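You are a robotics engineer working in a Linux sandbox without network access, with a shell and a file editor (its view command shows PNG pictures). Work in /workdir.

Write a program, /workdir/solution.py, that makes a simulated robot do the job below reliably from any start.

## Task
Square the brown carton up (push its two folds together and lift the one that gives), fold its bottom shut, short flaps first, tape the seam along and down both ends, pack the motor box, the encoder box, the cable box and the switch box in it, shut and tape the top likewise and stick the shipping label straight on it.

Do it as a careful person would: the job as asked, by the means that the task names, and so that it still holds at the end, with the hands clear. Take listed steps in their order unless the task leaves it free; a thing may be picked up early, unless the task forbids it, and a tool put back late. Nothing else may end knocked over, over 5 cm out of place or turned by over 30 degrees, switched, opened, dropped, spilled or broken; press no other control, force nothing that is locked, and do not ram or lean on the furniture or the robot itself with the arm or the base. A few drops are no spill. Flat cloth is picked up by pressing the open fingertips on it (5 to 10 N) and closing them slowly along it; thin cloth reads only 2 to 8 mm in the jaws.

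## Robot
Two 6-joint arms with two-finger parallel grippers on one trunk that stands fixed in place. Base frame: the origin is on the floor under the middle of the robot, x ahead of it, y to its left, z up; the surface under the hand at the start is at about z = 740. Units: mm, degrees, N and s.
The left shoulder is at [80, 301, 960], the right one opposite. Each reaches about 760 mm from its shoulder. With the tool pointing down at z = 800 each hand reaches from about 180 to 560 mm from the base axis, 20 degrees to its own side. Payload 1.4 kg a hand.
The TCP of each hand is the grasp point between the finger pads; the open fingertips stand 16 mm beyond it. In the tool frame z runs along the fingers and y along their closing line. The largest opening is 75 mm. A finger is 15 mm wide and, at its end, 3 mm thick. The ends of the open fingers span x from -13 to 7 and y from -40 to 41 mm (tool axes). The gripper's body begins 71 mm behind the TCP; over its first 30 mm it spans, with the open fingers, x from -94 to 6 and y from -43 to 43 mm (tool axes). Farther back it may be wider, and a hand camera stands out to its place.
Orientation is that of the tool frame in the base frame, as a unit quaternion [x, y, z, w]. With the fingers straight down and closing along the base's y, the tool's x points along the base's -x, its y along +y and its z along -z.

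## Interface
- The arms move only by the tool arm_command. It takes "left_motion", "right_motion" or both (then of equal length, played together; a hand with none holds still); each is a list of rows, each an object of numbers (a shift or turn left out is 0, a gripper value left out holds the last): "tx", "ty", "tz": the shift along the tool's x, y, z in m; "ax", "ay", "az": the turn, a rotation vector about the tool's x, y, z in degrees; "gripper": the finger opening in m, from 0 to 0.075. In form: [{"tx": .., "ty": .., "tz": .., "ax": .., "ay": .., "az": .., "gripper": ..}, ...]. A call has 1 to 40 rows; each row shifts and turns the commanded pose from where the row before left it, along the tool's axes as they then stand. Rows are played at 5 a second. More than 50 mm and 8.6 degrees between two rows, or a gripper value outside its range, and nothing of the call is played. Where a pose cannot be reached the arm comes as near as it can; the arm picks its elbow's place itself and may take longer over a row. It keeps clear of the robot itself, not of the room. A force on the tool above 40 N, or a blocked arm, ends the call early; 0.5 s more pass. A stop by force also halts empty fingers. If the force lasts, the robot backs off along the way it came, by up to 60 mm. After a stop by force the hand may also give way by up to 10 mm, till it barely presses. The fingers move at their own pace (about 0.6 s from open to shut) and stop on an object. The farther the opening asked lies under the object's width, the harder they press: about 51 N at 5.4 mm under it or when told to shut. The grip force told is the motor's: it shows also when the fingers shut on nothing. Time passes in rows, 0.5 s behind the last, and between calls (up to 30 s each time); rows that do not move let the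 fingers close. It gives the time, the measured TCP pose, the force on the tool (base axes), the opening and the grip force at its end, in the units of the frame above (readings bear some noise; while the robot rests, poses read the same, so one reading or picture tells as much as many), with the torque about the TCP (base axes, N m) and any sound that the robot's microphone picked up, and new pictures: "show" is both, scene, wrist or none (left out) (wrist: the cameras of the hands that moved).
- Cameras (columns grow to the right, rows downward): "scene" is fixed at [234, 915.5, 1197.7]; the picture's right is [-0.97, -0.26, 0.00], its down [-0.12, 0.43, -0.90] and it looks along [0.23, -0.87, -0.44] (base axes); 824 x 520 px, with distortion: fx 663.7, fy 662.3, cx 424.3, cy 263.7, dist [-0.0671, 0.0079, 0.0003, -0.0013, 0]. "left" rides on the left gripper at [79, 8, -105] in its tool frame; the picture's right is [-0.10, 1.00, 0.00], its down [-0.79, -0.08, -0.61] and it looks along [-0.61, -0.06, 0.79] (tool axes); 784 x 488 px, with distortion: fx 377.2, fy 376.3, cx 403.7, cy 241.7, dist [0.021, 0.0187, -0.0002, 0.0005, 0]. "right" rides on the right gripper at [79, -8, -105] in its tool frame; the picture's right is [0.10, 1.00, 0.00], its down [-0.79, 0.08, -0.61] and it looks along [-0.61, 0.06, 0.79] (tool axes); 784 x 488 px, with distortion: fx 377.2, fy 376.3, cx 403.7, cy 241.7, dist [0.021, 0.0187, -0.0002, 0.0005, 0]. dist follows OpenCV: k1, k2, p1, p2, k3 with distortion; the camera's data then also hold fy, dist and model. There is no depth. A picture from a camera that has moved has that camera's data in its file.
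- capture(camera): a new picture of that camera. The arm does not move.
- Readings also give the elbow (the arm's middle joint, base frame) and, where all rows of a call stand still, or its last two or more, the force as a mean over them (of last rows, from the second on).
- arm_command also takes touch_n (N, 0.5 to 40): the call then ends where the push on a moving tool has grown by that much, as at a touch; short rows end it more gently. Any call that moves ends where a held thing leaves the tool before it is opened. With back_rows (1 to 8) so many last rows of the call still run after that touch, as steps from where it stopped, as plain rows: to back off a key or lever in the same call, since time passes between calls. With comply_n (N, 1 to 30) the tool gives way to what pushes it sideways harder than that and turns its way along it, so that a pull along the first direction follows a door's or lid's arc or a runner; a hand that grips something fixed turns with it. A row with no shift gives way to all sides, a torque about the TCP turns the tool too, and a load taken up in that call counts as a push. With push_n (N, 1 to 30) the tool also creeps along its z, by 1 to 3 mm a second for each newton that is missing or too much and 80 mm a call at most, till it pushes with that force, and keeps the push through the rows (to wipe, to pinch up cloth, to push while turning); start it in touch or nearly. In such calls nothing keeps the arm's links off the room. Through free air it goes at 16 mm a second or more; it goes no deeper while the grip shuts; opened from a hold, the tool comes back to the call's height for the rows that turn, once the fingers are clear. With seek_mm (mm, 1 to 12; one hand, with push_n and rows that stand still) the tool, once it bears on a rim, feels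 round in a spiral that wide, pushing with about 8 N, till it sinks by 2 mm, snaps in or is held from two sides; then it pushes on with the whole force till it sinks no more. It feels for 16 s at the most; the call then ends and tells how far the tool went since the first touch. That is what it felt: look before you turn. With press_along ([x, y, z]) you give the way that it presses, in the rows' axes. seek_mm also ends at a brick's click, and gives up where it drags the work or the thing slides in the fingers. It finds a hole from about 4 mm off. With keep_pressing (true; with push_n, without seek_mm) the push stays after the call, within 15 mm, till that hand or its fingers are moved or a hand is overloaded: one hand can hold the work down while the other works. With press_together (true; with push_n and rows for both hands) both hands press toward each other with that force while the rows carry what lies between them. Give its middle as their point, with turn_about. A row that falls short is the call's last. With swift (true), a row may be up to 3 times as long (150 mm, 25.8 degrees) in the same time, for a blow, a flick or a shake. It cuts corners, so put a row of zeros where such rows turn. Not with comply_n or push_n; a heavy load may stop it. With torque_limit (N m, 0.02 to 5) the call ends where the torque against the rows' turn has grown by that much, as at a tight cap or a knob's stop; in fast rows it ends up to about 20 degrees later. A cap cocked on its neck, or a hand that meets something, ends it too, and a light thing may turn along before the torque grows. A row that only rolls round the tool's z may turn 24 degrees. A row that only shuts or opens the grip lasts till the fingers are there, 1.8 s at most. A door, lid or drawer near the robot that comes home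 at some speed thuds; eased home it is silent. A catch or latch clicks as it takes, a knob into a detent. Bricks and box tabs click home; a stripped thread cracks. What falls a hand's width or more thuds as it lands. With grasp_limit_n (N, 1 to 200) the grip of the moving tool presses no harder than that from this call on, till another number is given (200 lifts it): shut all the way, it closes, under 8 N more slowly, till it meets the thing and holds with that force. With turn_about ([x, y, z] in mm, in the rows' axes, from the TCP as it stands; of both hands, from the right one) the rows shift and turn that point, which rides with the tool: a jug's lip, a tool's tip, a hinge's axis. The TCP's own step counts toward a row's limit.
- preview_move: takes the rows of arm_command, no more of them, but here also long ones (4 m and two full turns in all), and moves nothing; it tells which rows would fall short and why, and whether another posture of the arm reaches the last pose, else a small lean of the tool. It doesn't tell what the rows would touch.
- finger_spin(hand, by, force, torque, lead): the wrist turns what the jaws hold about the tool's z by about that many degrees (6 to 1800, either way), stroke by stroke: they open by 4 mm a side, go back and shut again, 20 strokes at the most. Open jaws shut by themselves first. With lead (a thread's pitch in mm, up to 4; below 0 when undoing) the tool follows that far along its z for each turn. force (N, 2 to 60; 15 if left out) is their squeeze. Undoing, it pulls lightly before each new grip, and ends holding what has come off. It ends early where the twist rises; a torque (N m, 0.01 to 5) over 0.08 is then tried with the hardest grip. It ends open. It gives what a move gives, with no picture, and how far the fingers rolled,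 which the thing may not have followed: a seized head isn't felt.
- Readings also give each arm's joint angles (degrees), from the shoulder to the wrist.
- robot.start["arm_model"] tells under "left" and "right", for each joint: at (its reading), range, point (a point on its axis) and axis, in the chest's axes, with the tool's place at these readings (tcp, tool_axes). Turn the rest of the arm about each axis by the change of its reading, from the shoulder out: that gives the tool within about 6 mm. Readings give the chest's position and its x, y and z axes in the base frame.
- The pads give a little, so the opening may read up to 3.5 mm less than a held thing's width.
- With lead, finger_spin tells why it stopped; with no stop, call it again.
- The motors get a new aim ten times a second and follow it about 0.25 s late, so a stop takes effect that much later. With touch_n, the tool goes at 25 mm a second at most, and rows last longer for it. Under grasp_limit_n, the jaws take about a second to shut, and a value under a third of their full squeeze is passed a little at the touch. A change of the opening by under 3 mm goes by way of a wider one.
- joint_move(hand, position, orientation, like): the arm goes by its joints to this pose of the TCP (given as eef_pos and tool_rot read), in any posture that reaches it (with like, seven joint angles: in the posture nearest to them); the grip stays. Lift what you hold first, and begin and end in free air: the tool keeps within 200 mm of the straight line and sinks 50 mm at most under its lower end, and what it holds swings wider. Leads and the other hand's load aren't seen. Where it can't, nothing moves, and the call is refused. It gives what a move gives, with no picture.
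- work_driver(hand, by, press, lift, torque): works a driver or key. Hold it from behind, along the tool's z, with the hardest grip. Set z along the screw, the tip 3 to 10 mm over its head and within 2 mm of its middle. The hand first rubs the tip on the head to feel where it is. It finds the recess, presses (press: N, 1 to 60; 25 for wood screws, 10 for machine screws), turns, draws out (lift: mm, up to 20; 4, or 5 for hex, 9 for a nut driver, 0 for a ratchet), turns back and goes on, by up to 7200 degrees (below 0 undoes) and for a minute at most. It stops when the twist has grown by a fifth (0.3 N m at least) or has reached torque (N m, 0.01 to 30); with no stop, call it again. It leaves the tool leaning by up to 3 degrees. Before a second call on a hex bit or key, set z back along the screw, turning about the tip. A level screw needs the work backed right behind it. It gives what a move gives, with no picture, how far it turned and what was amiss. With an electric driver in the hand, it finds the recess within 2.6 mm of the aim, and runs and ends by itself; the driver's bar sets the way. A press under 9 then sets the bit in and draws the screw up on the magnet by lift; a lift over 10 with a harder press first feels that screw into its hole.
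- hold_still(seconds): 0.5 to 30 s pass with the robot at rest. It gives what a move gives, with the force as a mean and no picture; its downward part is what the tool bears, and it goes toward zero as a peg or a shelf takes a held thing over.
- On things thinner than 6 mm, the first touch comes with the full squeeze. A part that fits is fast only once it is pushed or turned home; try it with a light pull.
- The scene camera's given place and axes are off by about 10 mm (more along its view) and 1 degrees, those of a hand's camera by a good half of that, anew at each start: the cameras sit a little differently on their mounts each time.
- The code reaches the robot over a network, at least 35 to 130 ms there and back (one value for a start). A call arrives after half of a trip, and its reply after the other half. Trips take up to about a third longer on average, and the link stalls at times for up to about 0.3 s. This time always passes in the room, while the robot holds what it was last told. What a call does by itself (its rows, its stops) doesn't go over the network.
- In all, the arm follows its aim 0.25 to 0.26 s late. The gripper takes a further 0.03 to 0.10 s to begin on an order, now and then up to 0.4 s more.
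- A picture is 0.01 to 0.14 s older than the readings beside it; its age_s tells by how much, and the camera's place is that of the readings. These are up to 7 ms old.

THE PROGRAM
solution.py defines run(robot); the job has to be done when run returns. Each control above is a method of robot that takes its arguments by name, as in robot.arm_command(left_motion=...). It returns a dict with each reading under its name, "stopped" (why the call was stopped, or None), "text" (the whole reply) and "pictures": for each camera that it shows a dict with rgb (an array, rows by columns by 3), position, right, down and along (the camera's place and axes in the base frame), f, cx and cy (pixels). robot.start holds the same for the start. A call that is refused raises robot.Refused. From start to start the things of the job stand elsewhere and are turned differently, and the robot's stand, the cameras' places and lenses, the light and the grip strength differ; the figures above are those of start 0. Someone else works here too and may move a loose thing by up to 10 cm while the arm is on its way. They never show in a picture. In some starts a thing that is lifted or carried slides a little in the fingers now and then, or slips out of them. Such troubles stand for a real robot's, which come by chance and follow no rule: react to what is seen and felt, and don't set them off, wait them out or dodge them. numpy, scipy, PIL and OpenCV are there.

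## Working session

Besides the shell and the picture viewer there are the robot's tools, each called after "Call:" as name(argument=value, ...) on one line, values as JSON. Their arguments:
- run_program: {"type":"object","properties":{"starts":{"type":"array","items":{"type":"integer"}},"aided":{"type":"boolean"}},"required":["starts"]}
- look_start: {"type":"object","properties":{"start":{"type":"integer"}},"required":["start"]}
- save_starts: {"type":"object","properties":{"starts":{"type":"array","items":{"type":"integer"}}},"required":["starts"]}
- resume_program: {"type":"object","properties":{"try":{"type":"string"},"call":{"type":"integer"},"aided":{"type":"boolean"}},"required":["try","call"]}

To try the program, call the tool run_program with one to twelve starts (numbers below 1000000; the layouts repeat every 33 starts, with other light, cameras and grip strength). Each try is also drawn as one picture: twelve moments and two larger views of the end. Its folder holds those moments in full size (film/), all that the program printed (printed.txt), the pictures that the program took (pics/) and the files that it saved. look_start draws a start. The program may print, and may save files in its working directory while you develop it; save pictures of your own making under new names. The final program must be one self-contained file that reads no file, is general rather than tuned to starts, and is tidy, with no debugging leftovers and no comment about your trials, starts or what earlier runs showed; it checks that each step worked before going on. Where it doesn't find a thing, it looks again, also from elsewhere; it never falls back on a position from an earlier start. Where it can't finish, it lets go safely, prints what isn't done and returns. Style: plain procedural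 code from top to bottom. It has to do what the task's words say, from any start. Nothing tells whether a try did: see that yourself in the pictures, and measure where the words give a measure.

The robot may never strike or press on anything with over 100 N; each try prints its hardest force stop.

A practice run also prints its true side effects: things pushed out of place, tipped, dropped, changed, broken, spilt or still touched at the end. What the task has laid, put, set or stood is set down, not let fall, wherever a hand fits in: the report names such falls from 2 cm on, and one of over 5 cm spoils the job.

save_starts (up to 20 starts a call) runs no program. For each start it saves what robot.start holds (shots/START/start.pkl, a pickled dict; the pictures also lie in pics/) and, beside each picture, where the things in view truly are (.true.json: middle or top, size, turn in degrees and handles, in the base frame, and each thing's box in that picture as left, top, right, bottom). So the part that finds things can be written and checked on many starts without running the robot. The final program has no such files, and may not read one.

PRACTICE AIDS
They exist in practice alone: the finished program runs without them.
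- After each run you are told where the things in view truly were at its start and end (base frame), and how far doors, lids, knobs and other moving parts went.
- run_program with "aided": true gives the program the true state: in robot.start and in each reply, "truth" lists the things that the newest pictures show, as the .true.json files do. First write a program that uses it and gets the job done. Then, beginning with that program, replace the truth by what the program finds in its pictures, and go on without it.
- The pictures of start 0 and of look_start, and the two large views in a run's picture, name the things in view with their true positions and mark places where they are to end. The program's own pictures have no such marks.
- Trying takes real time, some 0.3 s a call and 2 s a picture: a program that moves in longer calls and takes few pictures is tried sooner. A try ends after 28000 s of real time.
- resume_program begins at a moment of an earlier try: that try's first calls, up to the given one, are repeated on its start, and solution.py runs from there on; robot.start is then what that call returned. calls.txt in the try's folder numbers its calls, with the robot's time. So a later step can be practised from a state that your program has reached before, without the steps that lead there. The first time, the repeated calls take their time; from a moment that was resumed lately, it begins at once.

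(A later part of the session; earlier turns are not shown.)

Call:
run_program(starts=[49,43,57,60,39,45,36,50], aided=true)

```text
start 49: the program ran to its end; ended at 245 s after 140 calls; force stops 0; side effects: none; picture: runs/103_start49/film.png
truly, at the start (base frame, mm): brown carton middle [426.0, 119.0, 742.0], turned -84.0 degrees; motor box middle [394.0, 357.0, 760.0], turned 22.0 degrees; brown carton inside top [381.0, 114.0, 828.0], turned -84.0 degrees; encoder box middle [650.0, 477.0, 757.0], turned 119.0 degrees; cable box middle [638.0, 320.0, 754.0], turned -173.0 degrees; switch box middle [751.0, 454.0, 755.0], turned -69.0 degrees; shipping label middle [661.0, -305.0, 815.0], turned -95.0 degrees; brown carton back bottom flap middle [349.0, -60.0, 752.0], turned to 0.0 degrees (shut 90.0, open 0.0); brown carton right bottom flap middle [357.0, -94.0, 745.0], turned to -0.0 degrees (shut 90.0, open 0.0); brown carton front bottom flap middle [332.0, 109.0, 742.0], turned to 0.0 degrees (shut 90.0, open 0.0); brown carton back wall middle [443.0, -50.0, 752.0], turned to 178.0 degrees (shut 90.0, open 0.0); brown carton right wall middle [446.0, -85.0, 745.0], turned to 2.0 degrees (shut 90.0, open 0.0); brown carton left bottom flap middle [333.0, 145.0, 749.0], turned to 0.0 degrees (shut 90.0, open 0.0); blue shorts middle [76.0, 693.0, 766.0], its own corners (two of the hem, then the upper outer ends) [[126.0, 678.0, 741.0], [44.0, 648.0, 741.0], [33.0, 705.0, 761.0], [41.0, 724.0, 741.0]], the middle of its top edge [-6.0, 673.0, 759.0], 28% lying open; tennis ball middle [437.0, 510.0, 777.0], turned -83.0 degrees; brown carton left wall middle [422.0, 154.0, 749.0], turned to 2.0 degrees (shut 90.0, open 0.0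)
truly, at the end (base frame, mm): brown carton middle [306.0, 24.0, 876.0], turned -90.0 degrees; motor box middle [394.0, 357.0, 760.0], turned 22.0 degrees; brown carton inside top [393.0, 23.0, 921.0], turned -90.0 degrees; encoder box middle [650.0, 477.0, 757.0], turned 119.0 degrees; shipping label middle [661.0, -305.0, 815.0], turned -95.0 degrees; brown carton left bottom flap middle [393.0, 101.0, 922.0], turned to 92.1 degrees (shut 90.0, open 0.0); brown carton right bottom flap middle [393.0, -56.0, 921.0], turned to 92.5 degrees (shut 90.0, open 0.0); brown carton front bottom flap middle [306.0, 24.0, 970.0], turned to 0.3 degrees (shut 90.0, open 0.0); brown carton right wall middle [392.0, -100.0, 876.0], turned to 89.4 degrees (shut 90.0, open 0.0); brown carton left wall middle [394.0, 144.0, 876.0], turned to 89.4 degrees (shut 90.0, open 0.0); brown carton back bottom flap middle [480.0, 21.0, 970.0], turned to 0.0 degrees (shut 90.0, open 0.0); brown carton left top flap middle [394.0, 144.0, 787.0], turned to 0.0 degrees (shut 90.0, open 0.0); brown carton right top flap middle [392.0, -100.0, 787.0], turned to -0.0 degrees (shut 90.0, open 0.0); brown carton back wall middle [480.0, 21.0, 876.0], turned to 90.6 degrees (shut 90.0, open 0.0); brown carton front top flap middle [306.0, 24.0, 783.0], turned to 0.0 degrees (shut 90.0, open 0.0); red tape gun middle [443.0, -398.0, 769.0], turned 54.0 degrees
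truly, parts that move: brown carton back bottom flap turns from 90 (shut) to 0 (open) degrees: 0 at the start, 0 to 0 on the way, 0 at the end; brown carton right bottom flap turns from 90 (shut) to 0 (open) degrees: -0 at the start, -0 to 155.4 on the way, 92.5 at the end; brown carton front bottom flap turns from 90 (shut) to 0 (open) degrees: 0 at the start, 0 to 0.3 on the way, 0.3 at the end; brown carton back wall turns from 90 (shut) to 0 (open) degrees: 178 at the start, 45 to 178 on the way, 90.6 at the end; brown carton right wall turns from 90 (shut) to 0 (open) degrees: 2 at the start, 2 to 135 on the way, 89.4 at the end; brown carton left bottom flap turns from 90 (shut) to 0 (open) degrees: 0 at the start, 0 to 154.7 on the way, 92.1 at the end; brown carton left wall turns from 90 (shut) to 0 (open) degrees: 2 at the start, 2 to 135 on the way, 89.4 at the end; brown carton left top flap turns from 90 (shut) to 0 (open) degrees: 0 at the start, 0 to 0 on the way, 0 at the end
Trouble: the carton did not stay square.
The carton is packed, taped and labelled.

start 43: the program ran to its end; ended at 188 s after 108 calls; force stops 0; side effects: none; picture: runs/103_start43/film.png
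truly, at the start (base frame, mm): brown carton middle [375.0, 144.0, 742.0], turned -92.0 degrees; motor box middle [336.0, 328.0, 760.0], turned -4.0 degrees; brown carton inside top [330.0, 145.0, 828.0], turned -92.0 degrees; encoder box middle [614.0, 541.0, 757.0], turned 35.0 degrees; cable box middle [475.0, 400.0, 754.0], turned 12.0 degrees; switch box middle [581.0, 364.0, 755.0], turned 157.0 degrees; shipping label middle [669.0, -229.0, 815.0], turned -118.0 degrees; brown carton back bottom flap middle [276.0, -24.0, 752.0], turned to 0.0 degrees (shut 90.0, open 0.0); brown carton right bottom flap middle [279.0, -59.0, 745.0], turned to -0.0 degrees (shut 90.0, open 0.0); brown carton back wall middle [370.0, -26.0, 752.0], turned to 178.0 degrees (shut 90.0, open 0.0); brown carton front bottom flap middle [281.0, 146.0, 742.0], turned to 0.0 degrees (shut 90.0, open 0.0); brown carton right wall middle [369.0, -62.0, 745.0], turned to 2.0 degrees (shut 90.0, open 0.0); brown carton left bottom flap middle [286.0, 181.0, 749.0], turned to 0.0 degrees (shut 90.0, open 0.0); brown carton left wall middle [376.0, 179.0, 749.0], turned to 2.0 degrees (shut 90.0, open 0.0); brown carton back top flap middle [464.0, -29.0, 752.0], turned to 0.0 degrees (shut 90.0, open 0.0); tennis ball middle [438.0, 580.0, 777.0], turned -119.0 degrees
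truly, at the end (base frame, mm): brown carton middle [305.0, 23.0, 876.0], turned -89.0 degrees; motor box middle [336.0, 328.0, 760.0], turned -4.0 degrees; brown carton inside top [391.0, 25.0, 921.0], turned -89.0 degrees; encoder box middle [614.0, 541.0, 757.0], turned 35.0 degrees; shipping label middle [669.0, -229.0, 815.0], turned -118.0 degrees; brown carton right bottom flap middle [394.0, -56.0, 921.0], turned to 92.5 degrees (shut 90.0, open 0.0); brown carton left bottom flap middle [389.0, 101.0, 922.0], turned to 91.8 degrees (shut 90.0, open 0.0); brown carton front bottom flap middle [305.0, 23.0, 970.0], turned to 0.3 degrees (shut 90.0, open 0.0); brown carton right wall middle [393.0, -100.0, 876.0], turned to 88.3 degrees (shut 90.0, open 0.0); brown carton left wall middle [390.0, 144.0, 876.0], turned to 88.3 degrees (shut 90.0, open 0.0); brown carton back bottom flap middle [478.0, 21.0, 970.0], turned to 0.0 degrees (shut 90.0, open 0.0); brown carton right top flap middle [393.0, -100.0, 787.0], turned to 0.0 degrees (shut 90.0, open 0.0); brown carton left top flap middle [390.0, 144.0, 787.0], turned to -0.0 degrees (shut 90.0, open 0.0); brown carton back wall middle [478.0, 21.0, 876.0], turned to 91.7 degrees (shut 90.0, open 0.0); brown carton front top flap middle [305.0, 23.0, 783.0], turned to 0.1 degrees (shut 90.0, open 0.0); red tape gun middle [418.0, -401.0, 769.0], turned 53.0 degrees
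truly, parts that move: brown carton back bottom flap turns from 90 (shut) to 0 (open) degrees: 0 at the start, 0 to 0 on the way, 0 at the end; brown carton right bottom flap turns from 90 (shut) to 0 (open) degrees: -0 at the start, -0 to 155.1 on the way, 92.5 at the end; brown carton back wall turns from 90 (shut) to 0 (open) degrees: 178 at the start, 45 to 178 on the way, 91.7 at the end; brown carton front bottom flap turns from 90 (shut) to 0 (open) degrees: 0 at the start, 0 to 0.3 on the way, 0.3 at the end; brown carton right wall turns from 90 (shut) to 0 (open) degrees: 2 at the start, 2 to 135 on the way, 88.3 at the end; brown carton left bottom flap turns from 90 (shut) to 0 (open) degrees: 0 at the start, 0 to 154 on the way, 91.8 at the end; brown carton left wall turns from 90 (shut) to 0 (open) degrees: 2 at the start, 2 to 135 on the way, 88.3 at the end; brown carton back top flap turns from 90 (shut) to 0 (open) degrees: 0 at the start, 0 to 0.2 on the way, 0.1 at the end
The carton is packed, taped and labelled.

start 57: the program ran to its end; ended at 186 s after 108 calls; force stops 0; side effects: none; picture: runs/103_start57/film.png
truly, at the start (base frame, mm): brown carton middle [414.0, 161.0, 742.0], turned -119.0 degrees; motor box middle [212.0, 380.0, 760.0], turned -150.0 degrees; brown carton inside top [375.0, 183.0, 828.0], turned -119.0 degrees; encoder box middle [316.0, 383.0, 757.0], turned -84.0 degrees; cable box middle [473.0, 391.0, 754.0], turned -53.0 degrees; switch box middle [585.0, 413.0, 755.0], turned 72.0 degrees; shipping label middle [627.0, -343.0, 815.0], turned -68.0 degrees; brown carton back wall middle [331.0, 13.0, 752.0], turned to 178.0 degrees (shut 90.0, open 0.0); brown carton back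 bottom flap middle [249.0, 59.0, 752.0], turned to 0.0 degrees (shut 90.0, open 0.0); tennis ball middle [237.0, 509.0, 777.0], turned -81.0 degrees; brown carton back top flap middle [413.0, -33.0, 752.0], turned to 0.0 degrees (shut 90.0, open 0.0); white dish middle [237.0, 509.0, 751.0], turned -81.0 degrees; brown carton left bottom flap middle [352.0, 236.0, 749.0], turned to 0.0 degrees (shut 90.0, open 0.0); brown carton front bottom flap middle [332.0, 207.0, 742.0], turned to 0.0 degrees (shut 90.0, open 0.0); brown carton left wall middle [431.0, 192.0, 749.0], turned to 2.0 degrees (shut 90.0, open 0.0); brown carton front top flap middle [496.0, 115.0, 742.0], turned to 0.0 degrees (shut 90.0, open 0.0)
truly, at the end (base frame, mm): brown carton middle [302.0, 17.0, 876.0], turned -87.0 degrees; motor box middle [212.0, 380.0, 760.0], turned -150.0 degrees; brown carton inside top [389.0, 22.0, 921.0], turned -87.0 degrees; encoder box middle [316.0, 383.0, 757.0], turned -84.0 degrees; cable box middle [473.0, 391.0, 754.0], turned -53.0 degrees; switch box middle [585.0, 413.0, 755.0], turned 72.0 degrees; shipping label middle [627.0, -343.0, 815.0], turned -68.0 degrees; brown carton left bottom flap middle [383.0, 97.0, 921.0], turned to 92.9 degrees (shut 90.0, open 0.0); brown carton front bottom flap middle [301.0, 17.0, 970.0], turned to -1.5 degrees (shut 90.0, open 0.0); brown carton right bottom flap middle [395.0, -60.0, 921.0], turned to 93.0 degrees (shut 90.0, open 0.0); brown carton left wall middle [382.0, 140.0, 876.0], turned to 87.7 degrees (shut 90.0, open 0.0); brown carton right wall middle [396.0, -103.0, 876.0], turned to 87.7 degrees (shut 90.0, open 0.0); brown carton back bottom flap middle [477.0, 20.0, 970.0], turned to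 -1.5 degrees (shut 90.0, open 0.0); brown carton left top flap middle [382.0, 140.0, 787.0], turned to 0.0 degrees (shut 90.0, open 0.0); brown carton right top flap middle [395.0, -103.0, 787.0], turned to 0.0 degrees (shut 90.0, open 0.0); brown carton back wall middle [476.0, 20.0, 876.0], turned to 92.3 degrees (shut 90.0, open 0.0)
truly, parts that move: brown carton back wall turns from 90 (shut) to 0 (open) degrees: 178 at the start, 45 to 178 on the way, 92.3 at the end; brown carton back bottom flap turns from 90 (shut) to 0 (open) degrees: 0 at the start, -1.5 to 0 on the way, -1.5 at the end; brown carton back top flap turns from 90 (shut) to 0 (open) degrees: 0 at the start, 0 to 0.4 on the way, 0.4 at the end; brown carton left bottom flap turns from 90 (shut) to 0 (open) degrees: 0 at the start, 0 to 153.7 on the way, 92.9 at the end; brown carton front bottom flap turns from 90 (shut) to 0 (open) degrees: 0 at the start, -1.5 to 0.2 on the way, -1.5 at the end; brown carton left wall turns from 90 (shut) to 0 (open) degrees: 2 at the start, 2 to 135 on the way, 87.7 at the end; brown carton front top flap turns from 90 (shut) to 0 (open) degrees: 0 at the start, 0 to 0.3 on the way, 0.3 at the end; brown carton left top flap turns from 90 (shut) to 0 (open) degrees: 0 at the start, 0 to 0 on the way, 0 at the end
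The carton is packed, taped and labelled.

start 60: the program ran to its end; ended at 267 s after 163 calls; force stops 0; side effects: none; picture: runs/103_start60/film.png
truly, at the start (base frame, mm): brown carton middle [345.0, 28.0, 742.0], turned -86.0 degrees; motor box middle [329.0, 257.0, 760.0], turned -110.0 degrees; brown carton inside top [300.0, 25.0, 828.0], turned -86.0 degrees; encoder box middle [633.0, 169.0, 757.0], turned 126.0 degrees; cable box middle [520.0, 209.0, 754.0], turned -126.0 degrees; switch box middle [624.0, -67.0, 755.0], turned 21.0 degrees; shipping label middle [638.0, -390.0, 815.0], turned -111.0 degrees; brown carton back wall middle [357.0, -141.0, 752.0], turned to 178.0 degrees (shut 90.0, open 0.0); brown carton back bottom flap middle [264.0, -148.0, 752.0], turned to 0.0 degrees (shut 90.0, open 0.0); brown carton back top flap middle [451.0, -135.0, 752.0], turned to 0.0 degrees (shut 90.0, open 0.0); brown carton front bottom flap middle [251.0, 21.0, 742.0], turned to 0.0 degrees (shut 90.0, open 0.0); brown carton left wall middle [342.0, 63.0, 749.0], turned to 2.0 degrees (shut 90.0, open 0.0); brown carton left bottom flap middle [252.0, 57.0, 749.0], turned to 0.0 degrees (shut 90.0, open 0.0); brown carton left top flap middle [432.0, 70.0, 749.0], turned to 0.0 degrees (shut 90.0, open 0.0); brown carton front top flap middle [438.0, 35.0, 742.0], turned to 0.0 degrees (shut 90.0, open 0.0); tennis ball middle [326.0, 464.0, 777.0], turned -92.0 degrees
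truly, at the end (base frame, mm): brown carton middle [306.0, 22.0, 876.0], turned -91.0 degrees; motor box middle [404.0, 347.0, 760.0], turned -180.0 degrees; brown carton inside top [392.0, 21.0, 921.0], turned -91.0 degrees; encoder box middle [505.0, 397.0, 757.0], turned 120.0 degrees; cable box middle [328.0, 244.0, 754.0], turned 91.0 degrees; switch box middle [529.0, 267.0, 755.0], turned -90.0 degrees; shipping label middle [638.0, -390.0, 815.0], turned -111.0 degrees; brown carton left bottom flap middle [393.0, 98.0, 923.0], turned to 90.8 degrees (shut 90.0, open 0.0); brown carton right bottom flap middle [392.0, -60.0, 921.0], turned to 92.3 degrees (shut 90.0, open 0.0); brown carton front bottom flap middle [306.0, 22.0, 970.0], turned to 0.7 degrees (shut 90.0, open 0.0); brown carton right wall middle [391.0, -103.0, 876.0], turned to 88.8 degrees (shut 90.0, open 0.0); brown carton left wall middle [394.0, 141.0, 876.0], turned to 88.8 degrees (shut 90.0, open 0.0); brown carton back bottom flap middle [479.0, 16.0, 970.0], turned to 0.0 degrees (shut 90.0, open 0.0); brown carton right top flap middle [391.0, -103.0, 787.0], turned to 0.0 degrees (shut 90.0, open 0.0); brown carton left top flap middle [394.0, 141.0, 787.0], turned to -0.0 degrees (shut 90.0, open 0.0); brown carton back wall middle [479.0, 16.0, 876.0], turned to 91.2 degrees (shut 90.0, open 0.0)
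truly, parts that move: brown carton back wall turns from 90 (shut) to 0 (open) degrees: 178 at the start, 45 to 178 on the way, 91.2 at the end; brown carton back bottom flap turns from 90 (shut) to 0 (open) degrees: 0 at the start, 0 to 0 on the way, 0 at the end; brown carton back top flap turns from 90 (shut) to 0 (open) degrees: 0 at the start, 0 to 2 on the way, 2 at the end; brown carton front bottom flap turns from 90 (shut) to 0 (open) degrees: 0 at the start, 0 to 0.7 on the way, 0.7 at the end; brown carton left wall turns from 90 (shut) to 0 (open) degrees: 2 at the start, 2 to 135 on the way, 88.8 at the end; brown carton left bottom flap turns from 90 (shut) to 0 (open) degrees: 0 at the start, 0 to 152.6 on the way, 90.8 at the end; brown carton left top flap turns from 90 (shut) to 0 (open) degrees: 0 at the start, 0 to 0 on the way, -0 at the end; brown carton front top flap turns from 90 (shut) to 0 (open) degrees: 0 at the start, 0 to 1.1 on the way, 0.6 at the end
The carton is packed, taped and labelled.

start 39: the program ran to its end; ended at 210 s after 119 calls; force stops 0; side effects: none; picture: runs/103_start39/film.png
truly, at the start (base frame, mm): brown carton middle [500.0, 53.0, 742.0], turned -94.0 degrees; motor box middle [495.0, 327.0, 760.0], turned -90.0 degrees; brown carton inside top [455.0, 57.0, 828.0], turned -94.0 degrees; encoder box middle [765.0, 400.0, 757.0], turned 33.0 degrees; cable box middle [651.0, 413.0, 754.0], turned -29.0 degrees; switch box middle [602.0, 273.0, 755.0], turned 14.0 degrees; shipping label middle [795.0, -330.0, 815.0], turned -52.0 degrees; brown carton back bottom flap middle [393.0, -109.0, 752.0], turned to 0.0 degrees (shut 90.0, open 0.0); brown carton right bottom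 flap middle [395.0, -144.0, 745.0], turned to -0.0 degrees (shut 90.0, open 0.0); brown carton front bottom flap middle [406.0, 61.0, 742.0], turned to 0.0 degrees (shut 90.0, open 0.0); brown carton left bottom flap middle [413.0, 95.0, 749.0], turned to 0.0 degrees (shut 90.0, open 0.0); brown carton back wall middle [487.0, -116.0, 752.0], turned to 178.0 degrees (shut 90.0, open 0.0); brown carton left wall middle [502.0, 89.0, 749.0], turned to 2.0 degrees (shut 90.0, open 0.0); brown carton back top flap middle [580.0, -123.0, 752.0], turned to 0.0 degrees (shut 90.0, open 0.0); tennis ball middle [494.0, 485.0, 777.0], turned -101.0 degrees; brown carton front top flap middle [593.0, 46.0, 742.0], turned to 0.0 degrees (shut 90.0, open 0.0)
truly, at the end (base frame, mm): brown carton middle [339.0, 19.0, 876.0], turned -87.0 degrees; motor box middle [402.0, 349.0, 760.0], turned -178.0 degrees; brown carton inside top [426.0, 24.0, 921.0], turned -87.0 degrees; encoder box middle [765.0, 400.0, 757.0], turned 33.0 degrees; cable box middle [651.0, 413.0, 754.0], turned -29.0 degrees; switch box middle [602.0, 273.0, 755.0], turned 14.0 degrees; shipping label middle [795.0, -330.0, 815.0], turned -52.0 degrees; brown carton left bottom flap middle [421.0, 99.0, 924.0], turned to 89.6 degrees (shut 90.0, open 0.0); brown carton right bottom flap middle [432.0, -58.0, 921.0], turned to 92.5 degrees (shut 90.0, open 0.0); brown carton front bottom flap middle [338.0, 19.0, 970.0], turned to -1.5 degrees (shut 90.0, open 0.0); brown carton left wall middle [420.0, 143.0, 876.0], turned to 87.9 degrees (shut 90.0, open 0.0); brown carton right wall middle [433.0, -101.0, 876.0], turned to 87.9 degrees (shut 90.0, open 0.0); brown carton back bottom flap middle [514.0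, 22.0, 970.0], turned to -1.4 degrees (shut 90.0, open 0.0); brown carton left top flap middle [420.0, 143.0, 787.0], turned to -0.0 degrees (shut 90.0, open 0.0); brown carton right top flap middle [432.0, -101.0, 787.0], turned to 0.0 degrees (shut 90.0, open 0.0); brown carton back wall middle [513.0, 22.0, 876.0], turned to 92.1 degrees (shut 90.0, open 0.0)
truly, parts that move: brown carton back bottom flap turns from 90 (shut) to 0 (open) degrees: 0 at the start, -1.4 to 0 on the way, -1.4 at the end; brown carton right bottom flap turns from 90 (shut) to 0 (open) degrees: -0 at the start, -0 to 155 on the way, 92.5 at the end; brown carton front bottom flap turns from 90 (shut) to 0 (open) degrees: 0 at the start, -1.5 to 0.1 on the way, -1.5 at the end; brown carton left bottom flap turns from 90 (shut) to 0 (open) degrees: 0 at the start, 0 to 150.3 on the way, 89.6 at the end; brown carton back wall turns from 90 (shut) to 0 (open) degrees: 178 at the start, 45 to 178 on the way, 92.1 at the end; brown carton left wall turns from 90 (shut) to 0 (open) degrees: 2 at the start, 2 to 135 on the way, 87.9 at the end; brown carton back top flap turns from 90 (shut) to 0 (open) degrees: 0 at the start, 0 to 0.5 on the way, 0.5 at the end; brown carton front top flap turns from 90 (shut) to 0 (open) degrees: 0 at the start, 0 to 0.3 on the way, -0 at the end
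The carton is packed, taped and labelled.

start 45: the program ran to its end; ended at 202 s after 123 calls; force stops 0; side effects: none; picture: runs/103_start45/film.png
truly, at the start (base frame, mm): brown carton middle [392.0, 64.0, 742.0], turned -90.0 degrees; motor box middle [233.0, 270.0, 760.0], turned 118.0 degrees; brown carton inside top [347.0, 64.0, 828.0], turned -90.0 degrees; encoder box middle [346.0, 307.0, 757.0], turned -133.0 degrees; cable box middle [630.0, 293.0, 754.0], turned -133.0 degrees; switch box middle [477.0, 247.0, 755.0], turned -26.0 degrees; shipping label middle [593.0, -336.0, 815.0], turned -89.0 degrees; brown carton back bottom flap middle [297.0, -105.0, 752.0], turned to 0.0 degrees (shut 90.0, open 0.0); brown carton front bottom flap middle [298.0, 64.0, 742.0], turned to 0.0 degrees (shut 90.0, open 0.0); brown carton left bottom flap middle [302.0, 100.0, 749.0], turned to 0.0 degrees (shut 90.0, open 0.0); brown carton right bottom flap middle [301.0, -141.0, 745.0], turned to -0.0 degrees (shut 90.0, open 0.0); brown carton back wall middle [391.0, -106.0, 752.0], turned to 178.0 degrees (shut 90.0, open 0.0); brown carton left wall middle [392.0, 99.0, 749.0], turned to 2.0 degrees (shut 90.0, open 0.0); brown carton right wall middle [390.0, -141.0, 745.0], turned to 2.0 degrees (shut 90.0, open 0.0); tennis ball middle [300.0, 465.0, 777.0], turned -67.0 degrees; brown carton back top flap middle [485.0, -107.0, 752.0], turned to 0.0 degrees (shut 90.0, open 0.0)
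truly, at the end (base frame, mm): brown carton middle [304.0, 13.0, 876.0], turned -89.0 degrees; motor box middle [233.0, 270.0, 760.0], turned 118.0 degrees; brown carton inside top [391.0, 16.0, 921.0], turned -89.0 degrees; switch box middle [306.0, 318.0, 755.0], turned -60.0 degrees; shipping label middle [593.0, -336.0, 815.0], turned -89.0 degrees; brown carton left bottom flap middle [387.0, 91.0, 922.0], turned to 92.0 degrees (shut 90.0, open 0.0); brown carton front bottom flap middle [303.0, 13.0, 970.0], turned to -1.5 degrees (shut 90.0, open 0.0); brown carton right bottom flap middle [395.0, -66.0, 923.0], turned to 90.4 degrees (shut 90.0, open 0.0); brown carton left wall middle [388.0, 134.0, 876.0], turned to 87.8 degrees (shut 90.0, open 0.0); brown carton right wall middle [394.0, -109.0, 876.0], turned to 87.8 degrees (shut 90.0, open 0.0); brown carton back bottom flap middle [479.0, 12.0, 970.0], turned to -1.5 degrees (shut 90.0, open 0.0); brown carton left top flap middle [388.0, 134.0, 787.0], turned to -0.0 degrees (shut 90.0, open 0.0); brown carton right top flap middle [394.0, -109.0, 787.0], turned to -0.0 degrees (shut 90.0, open 0.0); brown carton back wall middle [478.0, 11.0, 876.0], turned to 92.2 degrees (shut 90.0, open 0.0); brown carton front top flap middle [304.0, 13.0, 783.0], turned to 0.3 degrees (shut 90.0, open 0.0); red tape gun middle [361.0, -418.0, 769.0], turned 52.0 degrees
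truly, parts that move: brown carton back bottom flap turns from 90 (shut) to 0 (open) degrees: 0 at the start, -1.5 to 0 on the way, -1.5 at the end; brown carton front bottom flap turns from 90 (shut) to 0 (open) degrees: 0 at the start, -1.5 to 0.4 on the way, -1.5 at the end; brown carton left bottom flap turns from 90 (shut) to 0 (open) degrees: 0 at the start, 0 to 154.4 on the way, 92 at the end; brown carton right bottom flap turns from 90 (shut) to 0 (open) degrees: -0 at the start, -0 to 151.7 on the way, 90.4 at the end; brown carton back wall turns from 90 (shut) to 0 (open) degrees: 178 at the start, 45 to 178 on the way, 92.2 at the end; brown carton left wall turns from 90 (shut) to 0 (open) degrees: 2 at the start, 2 to 135 on the way, 87.8 at the end; brown carton right wall turns from 90 (shut) to 0 (open) degrees: 2 at the start, 2 to 135 on the way, 87.8 at the end; brown carton back top flap turns from 90 (shut) to 0 (open) degrees: 0 at the start, 0 to 1.4 on the way, 1.2 at the end
The carton is packed, taped and labelled.

start 36: the program ran to its end; ended at 225 s after 130 calls; force stops 0; side effects: none; picture: runs/103_start36/film.png
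truly, at the start (base frame, mm): brown carton middle [245.0, 65.0, 742.0], turned -68.0 degrees; motor box middle [420.0, 379.0, 760.0], turned 95.0 degrees; brown carton inside top [204.0, 48.0, 828.0], turned -68.0 degrees; encoder box middle [419.0, 265.0, 757.0], turned -25.0 degrees; cable box middle [520.0, 133.0, 754.0], turned -61.0 degrees; switch box middle [588.0, 311.0, 755.0], turned -163.0 degrees; shipping label middle [641.0, -358.0, 815.0], turned -79.0 degrees; brown carton back wall middle [310.0, -92.0, 752.0], turned to 178.0 degrees (shut 90.0, open 0.0); brown carton back bottom flap middle [223.0, -127.0, 752.0], turned to 0.0 degrees (shut 90.0, open 0.0); tennis ball middle [244.0, 375.0, 777.0], turned -72.0 degrees; brown carton back top flap middle [397.0, -56.0, 752.0], turned to 0.0 degrees (shut 90.0, open 0.0); brown carton left top flap middle [315.0, 132.0, 749.0], turned to 0.0 degrees (shut 90.0, open 0.0); white dish middle [244.0, 375.0, 751.0], turned -72.0 degrees; brown carton front bottom flap middle [158.0, 30.0, 742.0], turned to 0.0 degrees (shut 90.0, open 0.0); brown carton left wall middle [232.0, 98.0, 749.0], turned to 2.0 degrees (shut 90.0, open 0.0); brown carton left bottom flap middle [149.0, 64.0, 749.0], turned to 0.0 degrees (shut 90.0, open 0.0)
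truly, at the end (base frame, mm): brown carton middle [304.0, 26.0, 876.0], turned -90.0 degrees; motor box middle [420.0, 379.0, 760.0], turned 95.0 degrees; brown carton inside top [391.0, 26.0, 921.0], turned -90.0 degrees; encoder box middle [503.0, 397.0, 757.0], turned -90.0 degrees; cable box middle [405.0, 498.0, 754.0], turned 0.0 degrees; switch box middle [588.0, 311.0, 755.0], turned -163.0 degrees; shipping label middle [641.0, -358.0, 815.0], turned -79.0 degrees; brown carton left bottom flap middle [391.0, 103.0, 922.0], turned to 92.0 degrees (shut 90.0, open 0.0); brown carton right bottom flap middle [391.0, -54.0, 924.0], turned to 89.6 degrees (shut 90.0, open 0.0); brown carton front bottom flap middle [304.0, 26.0, 970.0], turned to 0.6 degrees (shut 90.0, open 0.0); brown carton left wall middle [392.0, 147.0, 876.0], turned to 89.0 degrees (shut 90.0, open 0.0); brown carton right wall middle [390.0, -97.0, 876.0], turned to 89.0 degrees (shut 90.0, open 0.0); brown carton back bottom flap middle [478.0, 23.0, 970.0], turned to 0.0 degrees (shut 90.0, open 0.0); tennis ball middle [244.0, 375.0, 777.0], turned -72.0 degrees; brown carton left top flap middle [392.0, 146.0, 787.0], turned to 0.3 degrees (shut 90.0, open 0.0); brown carton right top flap middle [390.0, -97.0, 787.0], turned to -0.1 degrees (shut 90.0, open 0.0)
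truly, parts that move: brown carton back wall turns from 90 (shut) to 0 (open) degrees: 178 at the start, 45 to 178 on the way, 91 at the end; brown carton back bottom flap turns from 90 (shut) to 0 (open) degrees: 0 at the start, 0 to 0 on the way, 0 at the end; brown carton back top flap turns from 90 (shut) to 0 (open) degrees: 0 at the start, 0 to 1.4 on the way, 1.2 at the end; brown carton left top flap turns from 90 (shut) to 0 (open) degrees: 0 at the start, 0 to 0.3 on the way, 0.3 at the end; brown carton front bottom flap turns from 90 (shut) to 0 (open) degrees: 0 at the start, 0 to 0.6 on the way, 0.6 at the end; brown carton left wall turns from 90 (shut) to 0 (open) degrees: 2 at the start, 2 to 135 on the way, 89 at the end; brown carton left bottom flap turns from 90 (shut) to 0 (open) degrees: 0 at the start, 0 to 154.3 on the way, 92 at the end; brown carton front top flap turns from 90 (shut) to 0 (open) degrees: 0 at the start, 0 to 0.7 on the way, 0.7 at the end
The carton is packed, taped and labelled.

start 50: the program ran to its end; ended at 249 s after 145 calls; force stops 0; side effects: none; picture: runs/103_start50/film.png
truly, at the start (base frame, mm): brown carton middle [270.0, 43.0, 742.0], turned -78.0 degrees; motor box middle [288.0, 220.0, 760.0], turned 5.0 degrees; brown carton inside top [226.0, 34.0, 828.0], turned -78.0 degrees; encoder box middle [421.0, 315.0, 757.0], turned -60.0 degrees; cable box middle [481.0, 41.0, 754.0], turned -8.0 degrees; switch box middle [537.0, 201.0, 755.0], turned 78.0 degrees; shipping label middle [546.0, -374.0, 815.0], turned -71.0 degrees; brown carton back wall middle [304.0, -124.0, 752.0], turned to 178.0 degrees (shut 90.0, open 0.0); brown carton back top flap middle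 [396.0, -105.0, 752.0], turned to 0.0 degrees (shut 90.0, open 0.0); brown carton back bottom flap middle [212.0, -143.0, 752.0], turned to 0.0 degrees (shut 90.0, open 0.0); brown carton front top flap middle [362.0, 62.0, 742.0], turned to 0.0 degrees (shut 90.0, open 0.0); brown carton left wall middle [263.0, 77.0, 749.0], turned to 2.0 degrees (shut 90.0, open 0.0); brown carton left top flap middle [351.0, 95.0, 749.0], turned to 0.0 degrees (shut 90.0, open 0.0); brown carton front bottom flap middle [178.0, 24.0, 742.0], turned to 0.0 degrees (shut 90.0, open 0.0); brown carton left bottom flap middle [175.0, 59.0, 749.0], turned to 0.0 degrees (shut 90.0, open 0.0); tennis ball middle [279.0, 375.0, 777.0], turned -99.0 degrees
truly, at the end (base frame, mm): brown carton middle [305.0, 17.0, 876.0], turned -90.0 degrees; motor box middle [288.0, 220.0, 760.0], turned 5.0 degrees; brown carton inside top [392.0, 17.0, 921.0], turned -90.0 degrees; encoder box middle [399.0, 371.0, 757.0], turned -90.0 degrees; cable box middle [501.0, 424.0, 754.0], turned 0.0 degrees; switch box middle [503.0, 318.0, 755.0], turned -30.0 degrees; shipping label middle [546.0, -374.0, 815.0], turned -71.0 degrees; brown carton left bottom flap middle [391.0, 94.0, 921.0], turned to 93.0 degrees (shut 90.0, open 0.0); brown carton front bottom flap middle [305.0, 17.0, 970.0], turned to 0.5 degrees (shut 90.0, open 0.0); brown carton right bottom flap middle [392.0, -63.0, 920.0], turned to 94.0 degrees (shut 90.0, open 0.0); brown carton left wall middle [392.0, 137.0, 876.0], turned to 88.8 degrees (shut 90.0, open 0.0); brown carton right wall middle [392.0, -106.0, 876.0], turned to 88.8 degrees (shut 90.0, open 0.0); tennis ball middle [279.0, 375.0, 777.0], turned -99.0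 degrees; brown carton back bottom flap middle [479.0, 14.0, 970.0], turned to -0.5 degrees (shut 90.0, open 0.0); brown carton left top flap middle [392.0, 137.0, 787.0], turned to 0.2 degrees (shut 90.0, open 0.0); brown carton right top flap middle [392.0, -106.0, 787.0], turned to -0.0 degrees (shut 90.0, open 0.0)
truly, parts that move: brown carton back wall turns from 90 (shut) to 0 (open) degrees: 178 at the start, 45 to 178 on the way, 91.2 at the end; brown carton back top flap turns from 90 (shut) to 0 (open) degrees: 0 at the start, 0 to 2 on the way, 2 at the end; brown carton back bottom flap turns from 90 (shut) to 0 (open) degrees: 0 at the start, -0.5 to 0 on the way, -0.5 at the end; brown carton front top flap turns from 90 (shut) to 0 (open) degrees: 0 at the start, 0 to 0.5 on the way, -0 at the end; brown carton left wall turns from 90 (shut) to 0 (open) degrees: 2 at the start, 2 to 135 on the way, 88.8 at the end; brown carton left top flap turns from 90 (shut) to 0 (open) degrees: 0 at the start, 0 to 0.3 on the way, 0.2 at the end; brown carton front bottom flap turns from 90 (shut) to 0 (open) degrees: 0 at the start, 0 to 0.6 on the way, 0.5 at the end; brown carton left bottom flap turns from 90 (shut) to 0 (open) degrees: 0 at the start, 0 to 155.9 on the way, 93 at the end
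The carton is packed, taped and labelled.
```

```bash
cd /workdir; for s in 49 43 57 60 39 45 36 50; do echo "=== $s $(awk '/^STEP 3/{f=1} f' runs/103_start$s/log.txt | grep 'TRUE\|apart\|LOW\|CARTON\|TROUBLE' | sed 's/.*tilt\([0-9]*\).*lewa=\([0-9]*\).*/t\1:\2/; s/   NOTE apart/ap/; s/ 248$//; s/   CARTON.*err/err/; s/   LOW MARGIN \([a-z]* [-0-9.]*\).*/LOW \1/' | tr '\n' ' ')"; done; awk '/^STEP 2/{f=1} /^STEP 3/{exit} f' runs/103_start49/log.txt | grep -v 'snap\|FIT' | sed 's/ F\[[^]]*\]//g' | cut -c1-200 | sed -n 8,50p
```

```text
=== 49 t0:90 ap 250.05 t90:90 t90:90 ap 249.9 err u 0.1 v 1.7 yaw -0.8 t90:90 err u 3.3 v 3.5 yaw -0.2 t90:89 
=== 43 t0:91 ap 247.52 t90:89 t90:88 ap 247.19 err u 0.5 v -0.5 yaw 0.0 t90:88 err u 8.9 v -1.0 yaw 0.5 t90:88 
=== 57 t0:88 ap 244.3 t90:86 t90:86 ap 244.89 err u -1.1 v -0.9 yaw 1.4 t90:86 err u -0.4 v -0.0 yaw 1.2 t90:88 
=== 60 t0:90 ap 248.42 t91:90 t90:92 ap 249.06 err u 3.1 v 0.9 yaw 0.3 t90:91 LOW left -0.1 err u 3.5 v -0.0 yaw 0.7 t90:89 
=== 39 t0:89 ap 248.3 t90:86 t90:87 ap 248.99 err u 1.4 v 0.2 yaw 0.9 t90:86 LOW right 0.3 err u 2.1 v -0.6 yaw 0.5 t90:88 
=== 45 t0:89 ap 251.05 t90:88 t90:88 ap 251.14 LOW left 0.1 err u 4.1 v -3.5 yaw 0.5 t90:88 LOW left -3.5 LOW left 0.1 err u 4.3 v -3.4 yaw 0.7 t90:88 
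=== 36 t0:90 ap 248.94 t91:91 t90:90 ap 248.88 err u -4.5 v 2.1 yaw -0.8 t90:90 LOW left -0.7 err u -0.6 v 0.8 yaw -0.6 t90:89 
=== 50 t0:90 ap 248.79 t90:90 t90:91 ap 248.6 err u 4.2 v 0.7 yaw 0.4 t90:90 LOW left 0.3 err u 6.0 v 1.3 yaw -0.2 t90:89 
#62 t=92.4 drag_flat L[402.5  93.  815.3] e[ 0.5 -0.8  0.6] w0.0 R[ 399.1 -162.6  814.5] e[-3.1  1.5 -0.2] w0.0 
#63 t=95.1 look_from L[ 310.7  127.2 1017.7] e[ 1.5 -0.5  2.7] w74.9 R[ 308.6 -197.2 1017.4] e[0.7 0.4 3. ] w74.6 
   CARTON flat [398.9 -39.2] -91.5 
   TRUE babo=0 bato=0 frbo=0 lebo=0 leto=0 lewa=2 ribo=0 rito=-0
#66 t=99.4 take_folds L[404.5 182.4 864.7] e[-0.4 -0.6  3.8] w0.0 R[ 390.7 -256.2  865.5] e[-2.4  1.9  3.3] w0.0 
   NOTE still there [-1.3  0.   1.2] 0.88 0.99
#69 t=101.3 take_folds L[409.1 180.7 769.8] e[ 4.2 -2.3  4.9] w0.0 R[ 394.3 -254.6  770.7] e[1.2 3.6 4.5] w0.0 
#70 t=102.7 take_folds L[408.7 181.4 753.6] e[ 3.8 -1.7  7.7] w0.0 R[ 392.9 -254.8  753.3] e[-0.2  3.3  6.2] w0.0 
#71 t=104.1 take_folds L[409.  172.5 753.8] e[ 6.9 16.9  3.3] w0.0 R[ 392.8 -247.   753.8] e[ -5.9 -26.3   0.4] w0.0 
   NOTE apart 414.8 416.0
#72 t=106.8 crack_open L[409.2 168.2 754.9] e[ 11.7  69.3 -26.5] w0.0 R[ 392.3 -241.2  771.6] e[-13.1 -92.6 -13.5] w0.0 
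#73 t=109.6 crack_open L[408.6 170.4 754.3] e[  8.4  50.6 -23.4] w0.0 R[ 393.6 -229.   820. ] e[ -7.6 -66.5  -7.5] w0.0 
#74 t=111.0 crack_open L[408.3 175.1 756.7] e[  6.   27.1 -13.1] w0.0 R[ 395.6 -199.8  866.9] e[ -2.4 -32.5   0.8] w0.0 
   NOTE cracked 21 381.9
#75 t=113.5 raise_walls L[407.1 174.7 760. ] e[ 3.1 11.  -6.9] w0.0 R[398.  -75.5 911.8] e[-1.6 -6.7  2.5] w0.0 
   NOTE apart 281.94 292
#76 t=116.0 raise_walls L[407.1 174.2 760.3] e[ 3.  10.5 -6.6] w0.0 R[398.  -75.5 911.8] e[-1.6 -6.7  2.5] w0.0 
#77 t=118.7 raise_walls L[404.3 174.6 753.4] e[-0.3  0.   1.9] w0.0 R[ 392.1 -237.3  809.6] e[-1.4  2.1  4.1] w0.0 
#78 t=120.7 raise_walls R[ 387.7 -201.5  920.8] e[-1.  -0.2  2. ] w0.0 
#79 t=122.1 raise_walls R[ 387.2 -201.3  920.6] e[-1.5  0.   1.8] w74.9 
#80 t=123.7 raise_walls R[ 388.2 -195.   843.7] e[-0.6  1.3  4.9] w74.9 
#81 t=126.9 raise_walls L[405.7 168.3 765.1] e[ 1.5 -0.8  2.5] w0.0 R[387.2 -26.6 927.8] e[-2.5  0.4  4.9] w74.9 
#82 t=128.3 raise_walls R[370.7 -46.5 893.7] e[-0.5  2.6  7.3] w74.9 
#83 t=131.0 raise_walls L[ 290.7  329.1 1039.6] e[ 0.7 -0.9 -0.4] w0.0 
#84 t=133.4 raise_walls R[381.5  59.6 860.9] e[-2.5  0.5  5.7] w74.9 
#85 t=137.0 raise_walls L[ 290.7  329.1 1039.6] e[ 0.7 -0.9 -0.4] w0.0 R[381.5  59.5 860.9] e[-2.5  0.4  5.7] w74.9 
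#86 t=139.4 raise_walls R[391.  -45.7 966. ] e[-1.8  1.3  0.4] w74.9 
#87 t=142.8 look_from L[ 291.2  254.8 1056.2] e[ 1.4 -0.   1.3] w74.9 R[ 289.2 -164.  1057.5] e[ 0.5 -1.   3.3] w74.9 
   CARTON a little open [396.  -48.9] -91.7 err u 6.8 v 1.0 yaw 0.3
   TRUE c[398.0, 35.0, 742.0] yaw-92.0 tilt0 babo=0 bato=0 frbo=0 lebo=0 lewa=25 ribo=0 rito=-0
   TROUBLE Failed('the carton did not stay square') ['square_up:1980', 'require:27']
   TRUE c[398.0, 35.0, 742.0] yaw-92.0 tilt0 babo=0 bato=0 frbo=0 lebo=0 lewa=25 ribo=0 rito=-0
#91 t=145.1 get_clear L[ 291.1  254.8 1057.3] e[-0.2  0.1  1.2] w74.9 R[ 289.2 -165.1 1058.9] e[ 0.  -1.1  1.4] w74.9 
#92 t=145.9 get_clear L[ 291.1  255.1 1057.3] e[-0.1  0.4  1.2] w74.9 R[ 288.9 -164.7 1058.9] e[-0.3 -0.7  1.4] w74.9 
#93 t=146.7 get_clear L[ 291.1  255.1 1057.3] e[-0.1  0.4  1.2] w74.9 R[ 289.1 -165.1 1058.9] e[-0.1 -1.1  1.4] w74.9 
#94 t=148.9 get_clear L[ 290.   329.8 1039.9] e[-0.  -0.2 -0.1] w74.9 
#95 t=149.7 settle L[ 290.1  329.7 1040.3] e[ 0.1 -0.3  0.3] w74.9 R[ 289.1 -165.1 1058.9] e[-0.1 -1.1  1.4] w74.9 
#96 t=151.9 get_clear R[ 290.8 -331.3 1043.4] e[ 0.8 -1.3  3.4] w74.9 
#97 t=152.7 settle L[ 290.2  329.8 1039.9] e[ 0.2 -0.2 -0.1] w74.9 R[ 289.9 -330.6 1040.4] e[-0.1 -0.6  0.4] w74.9 
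#98 t=155.2 look_from L[ 297.6  130.5 1029.4] e[-0.8  1.2 -0.7] w74.9 R[ 297.6 -226.8 1030.5] e[0.5 0.2 1.1] w74.9 
   CARTON a little open [396.6 -37.8] -92.0 err u -4.3 v 1.2 yaw -0.0
   TRUE c[398.0, 35.0, 742.0] yaw-92.0 tilt0 babo=0 bato=0 frbo=0 lebo=0 leto=0 lewa=25 ribo=0
#101 t=160.1 take_folds L[402.7 186.1 861. ] e[-1.8  0.1  0.1] w0.0 R[ 387.8 -262.4  900.9] e[-0.9  1.   1.8] w0.0 
```

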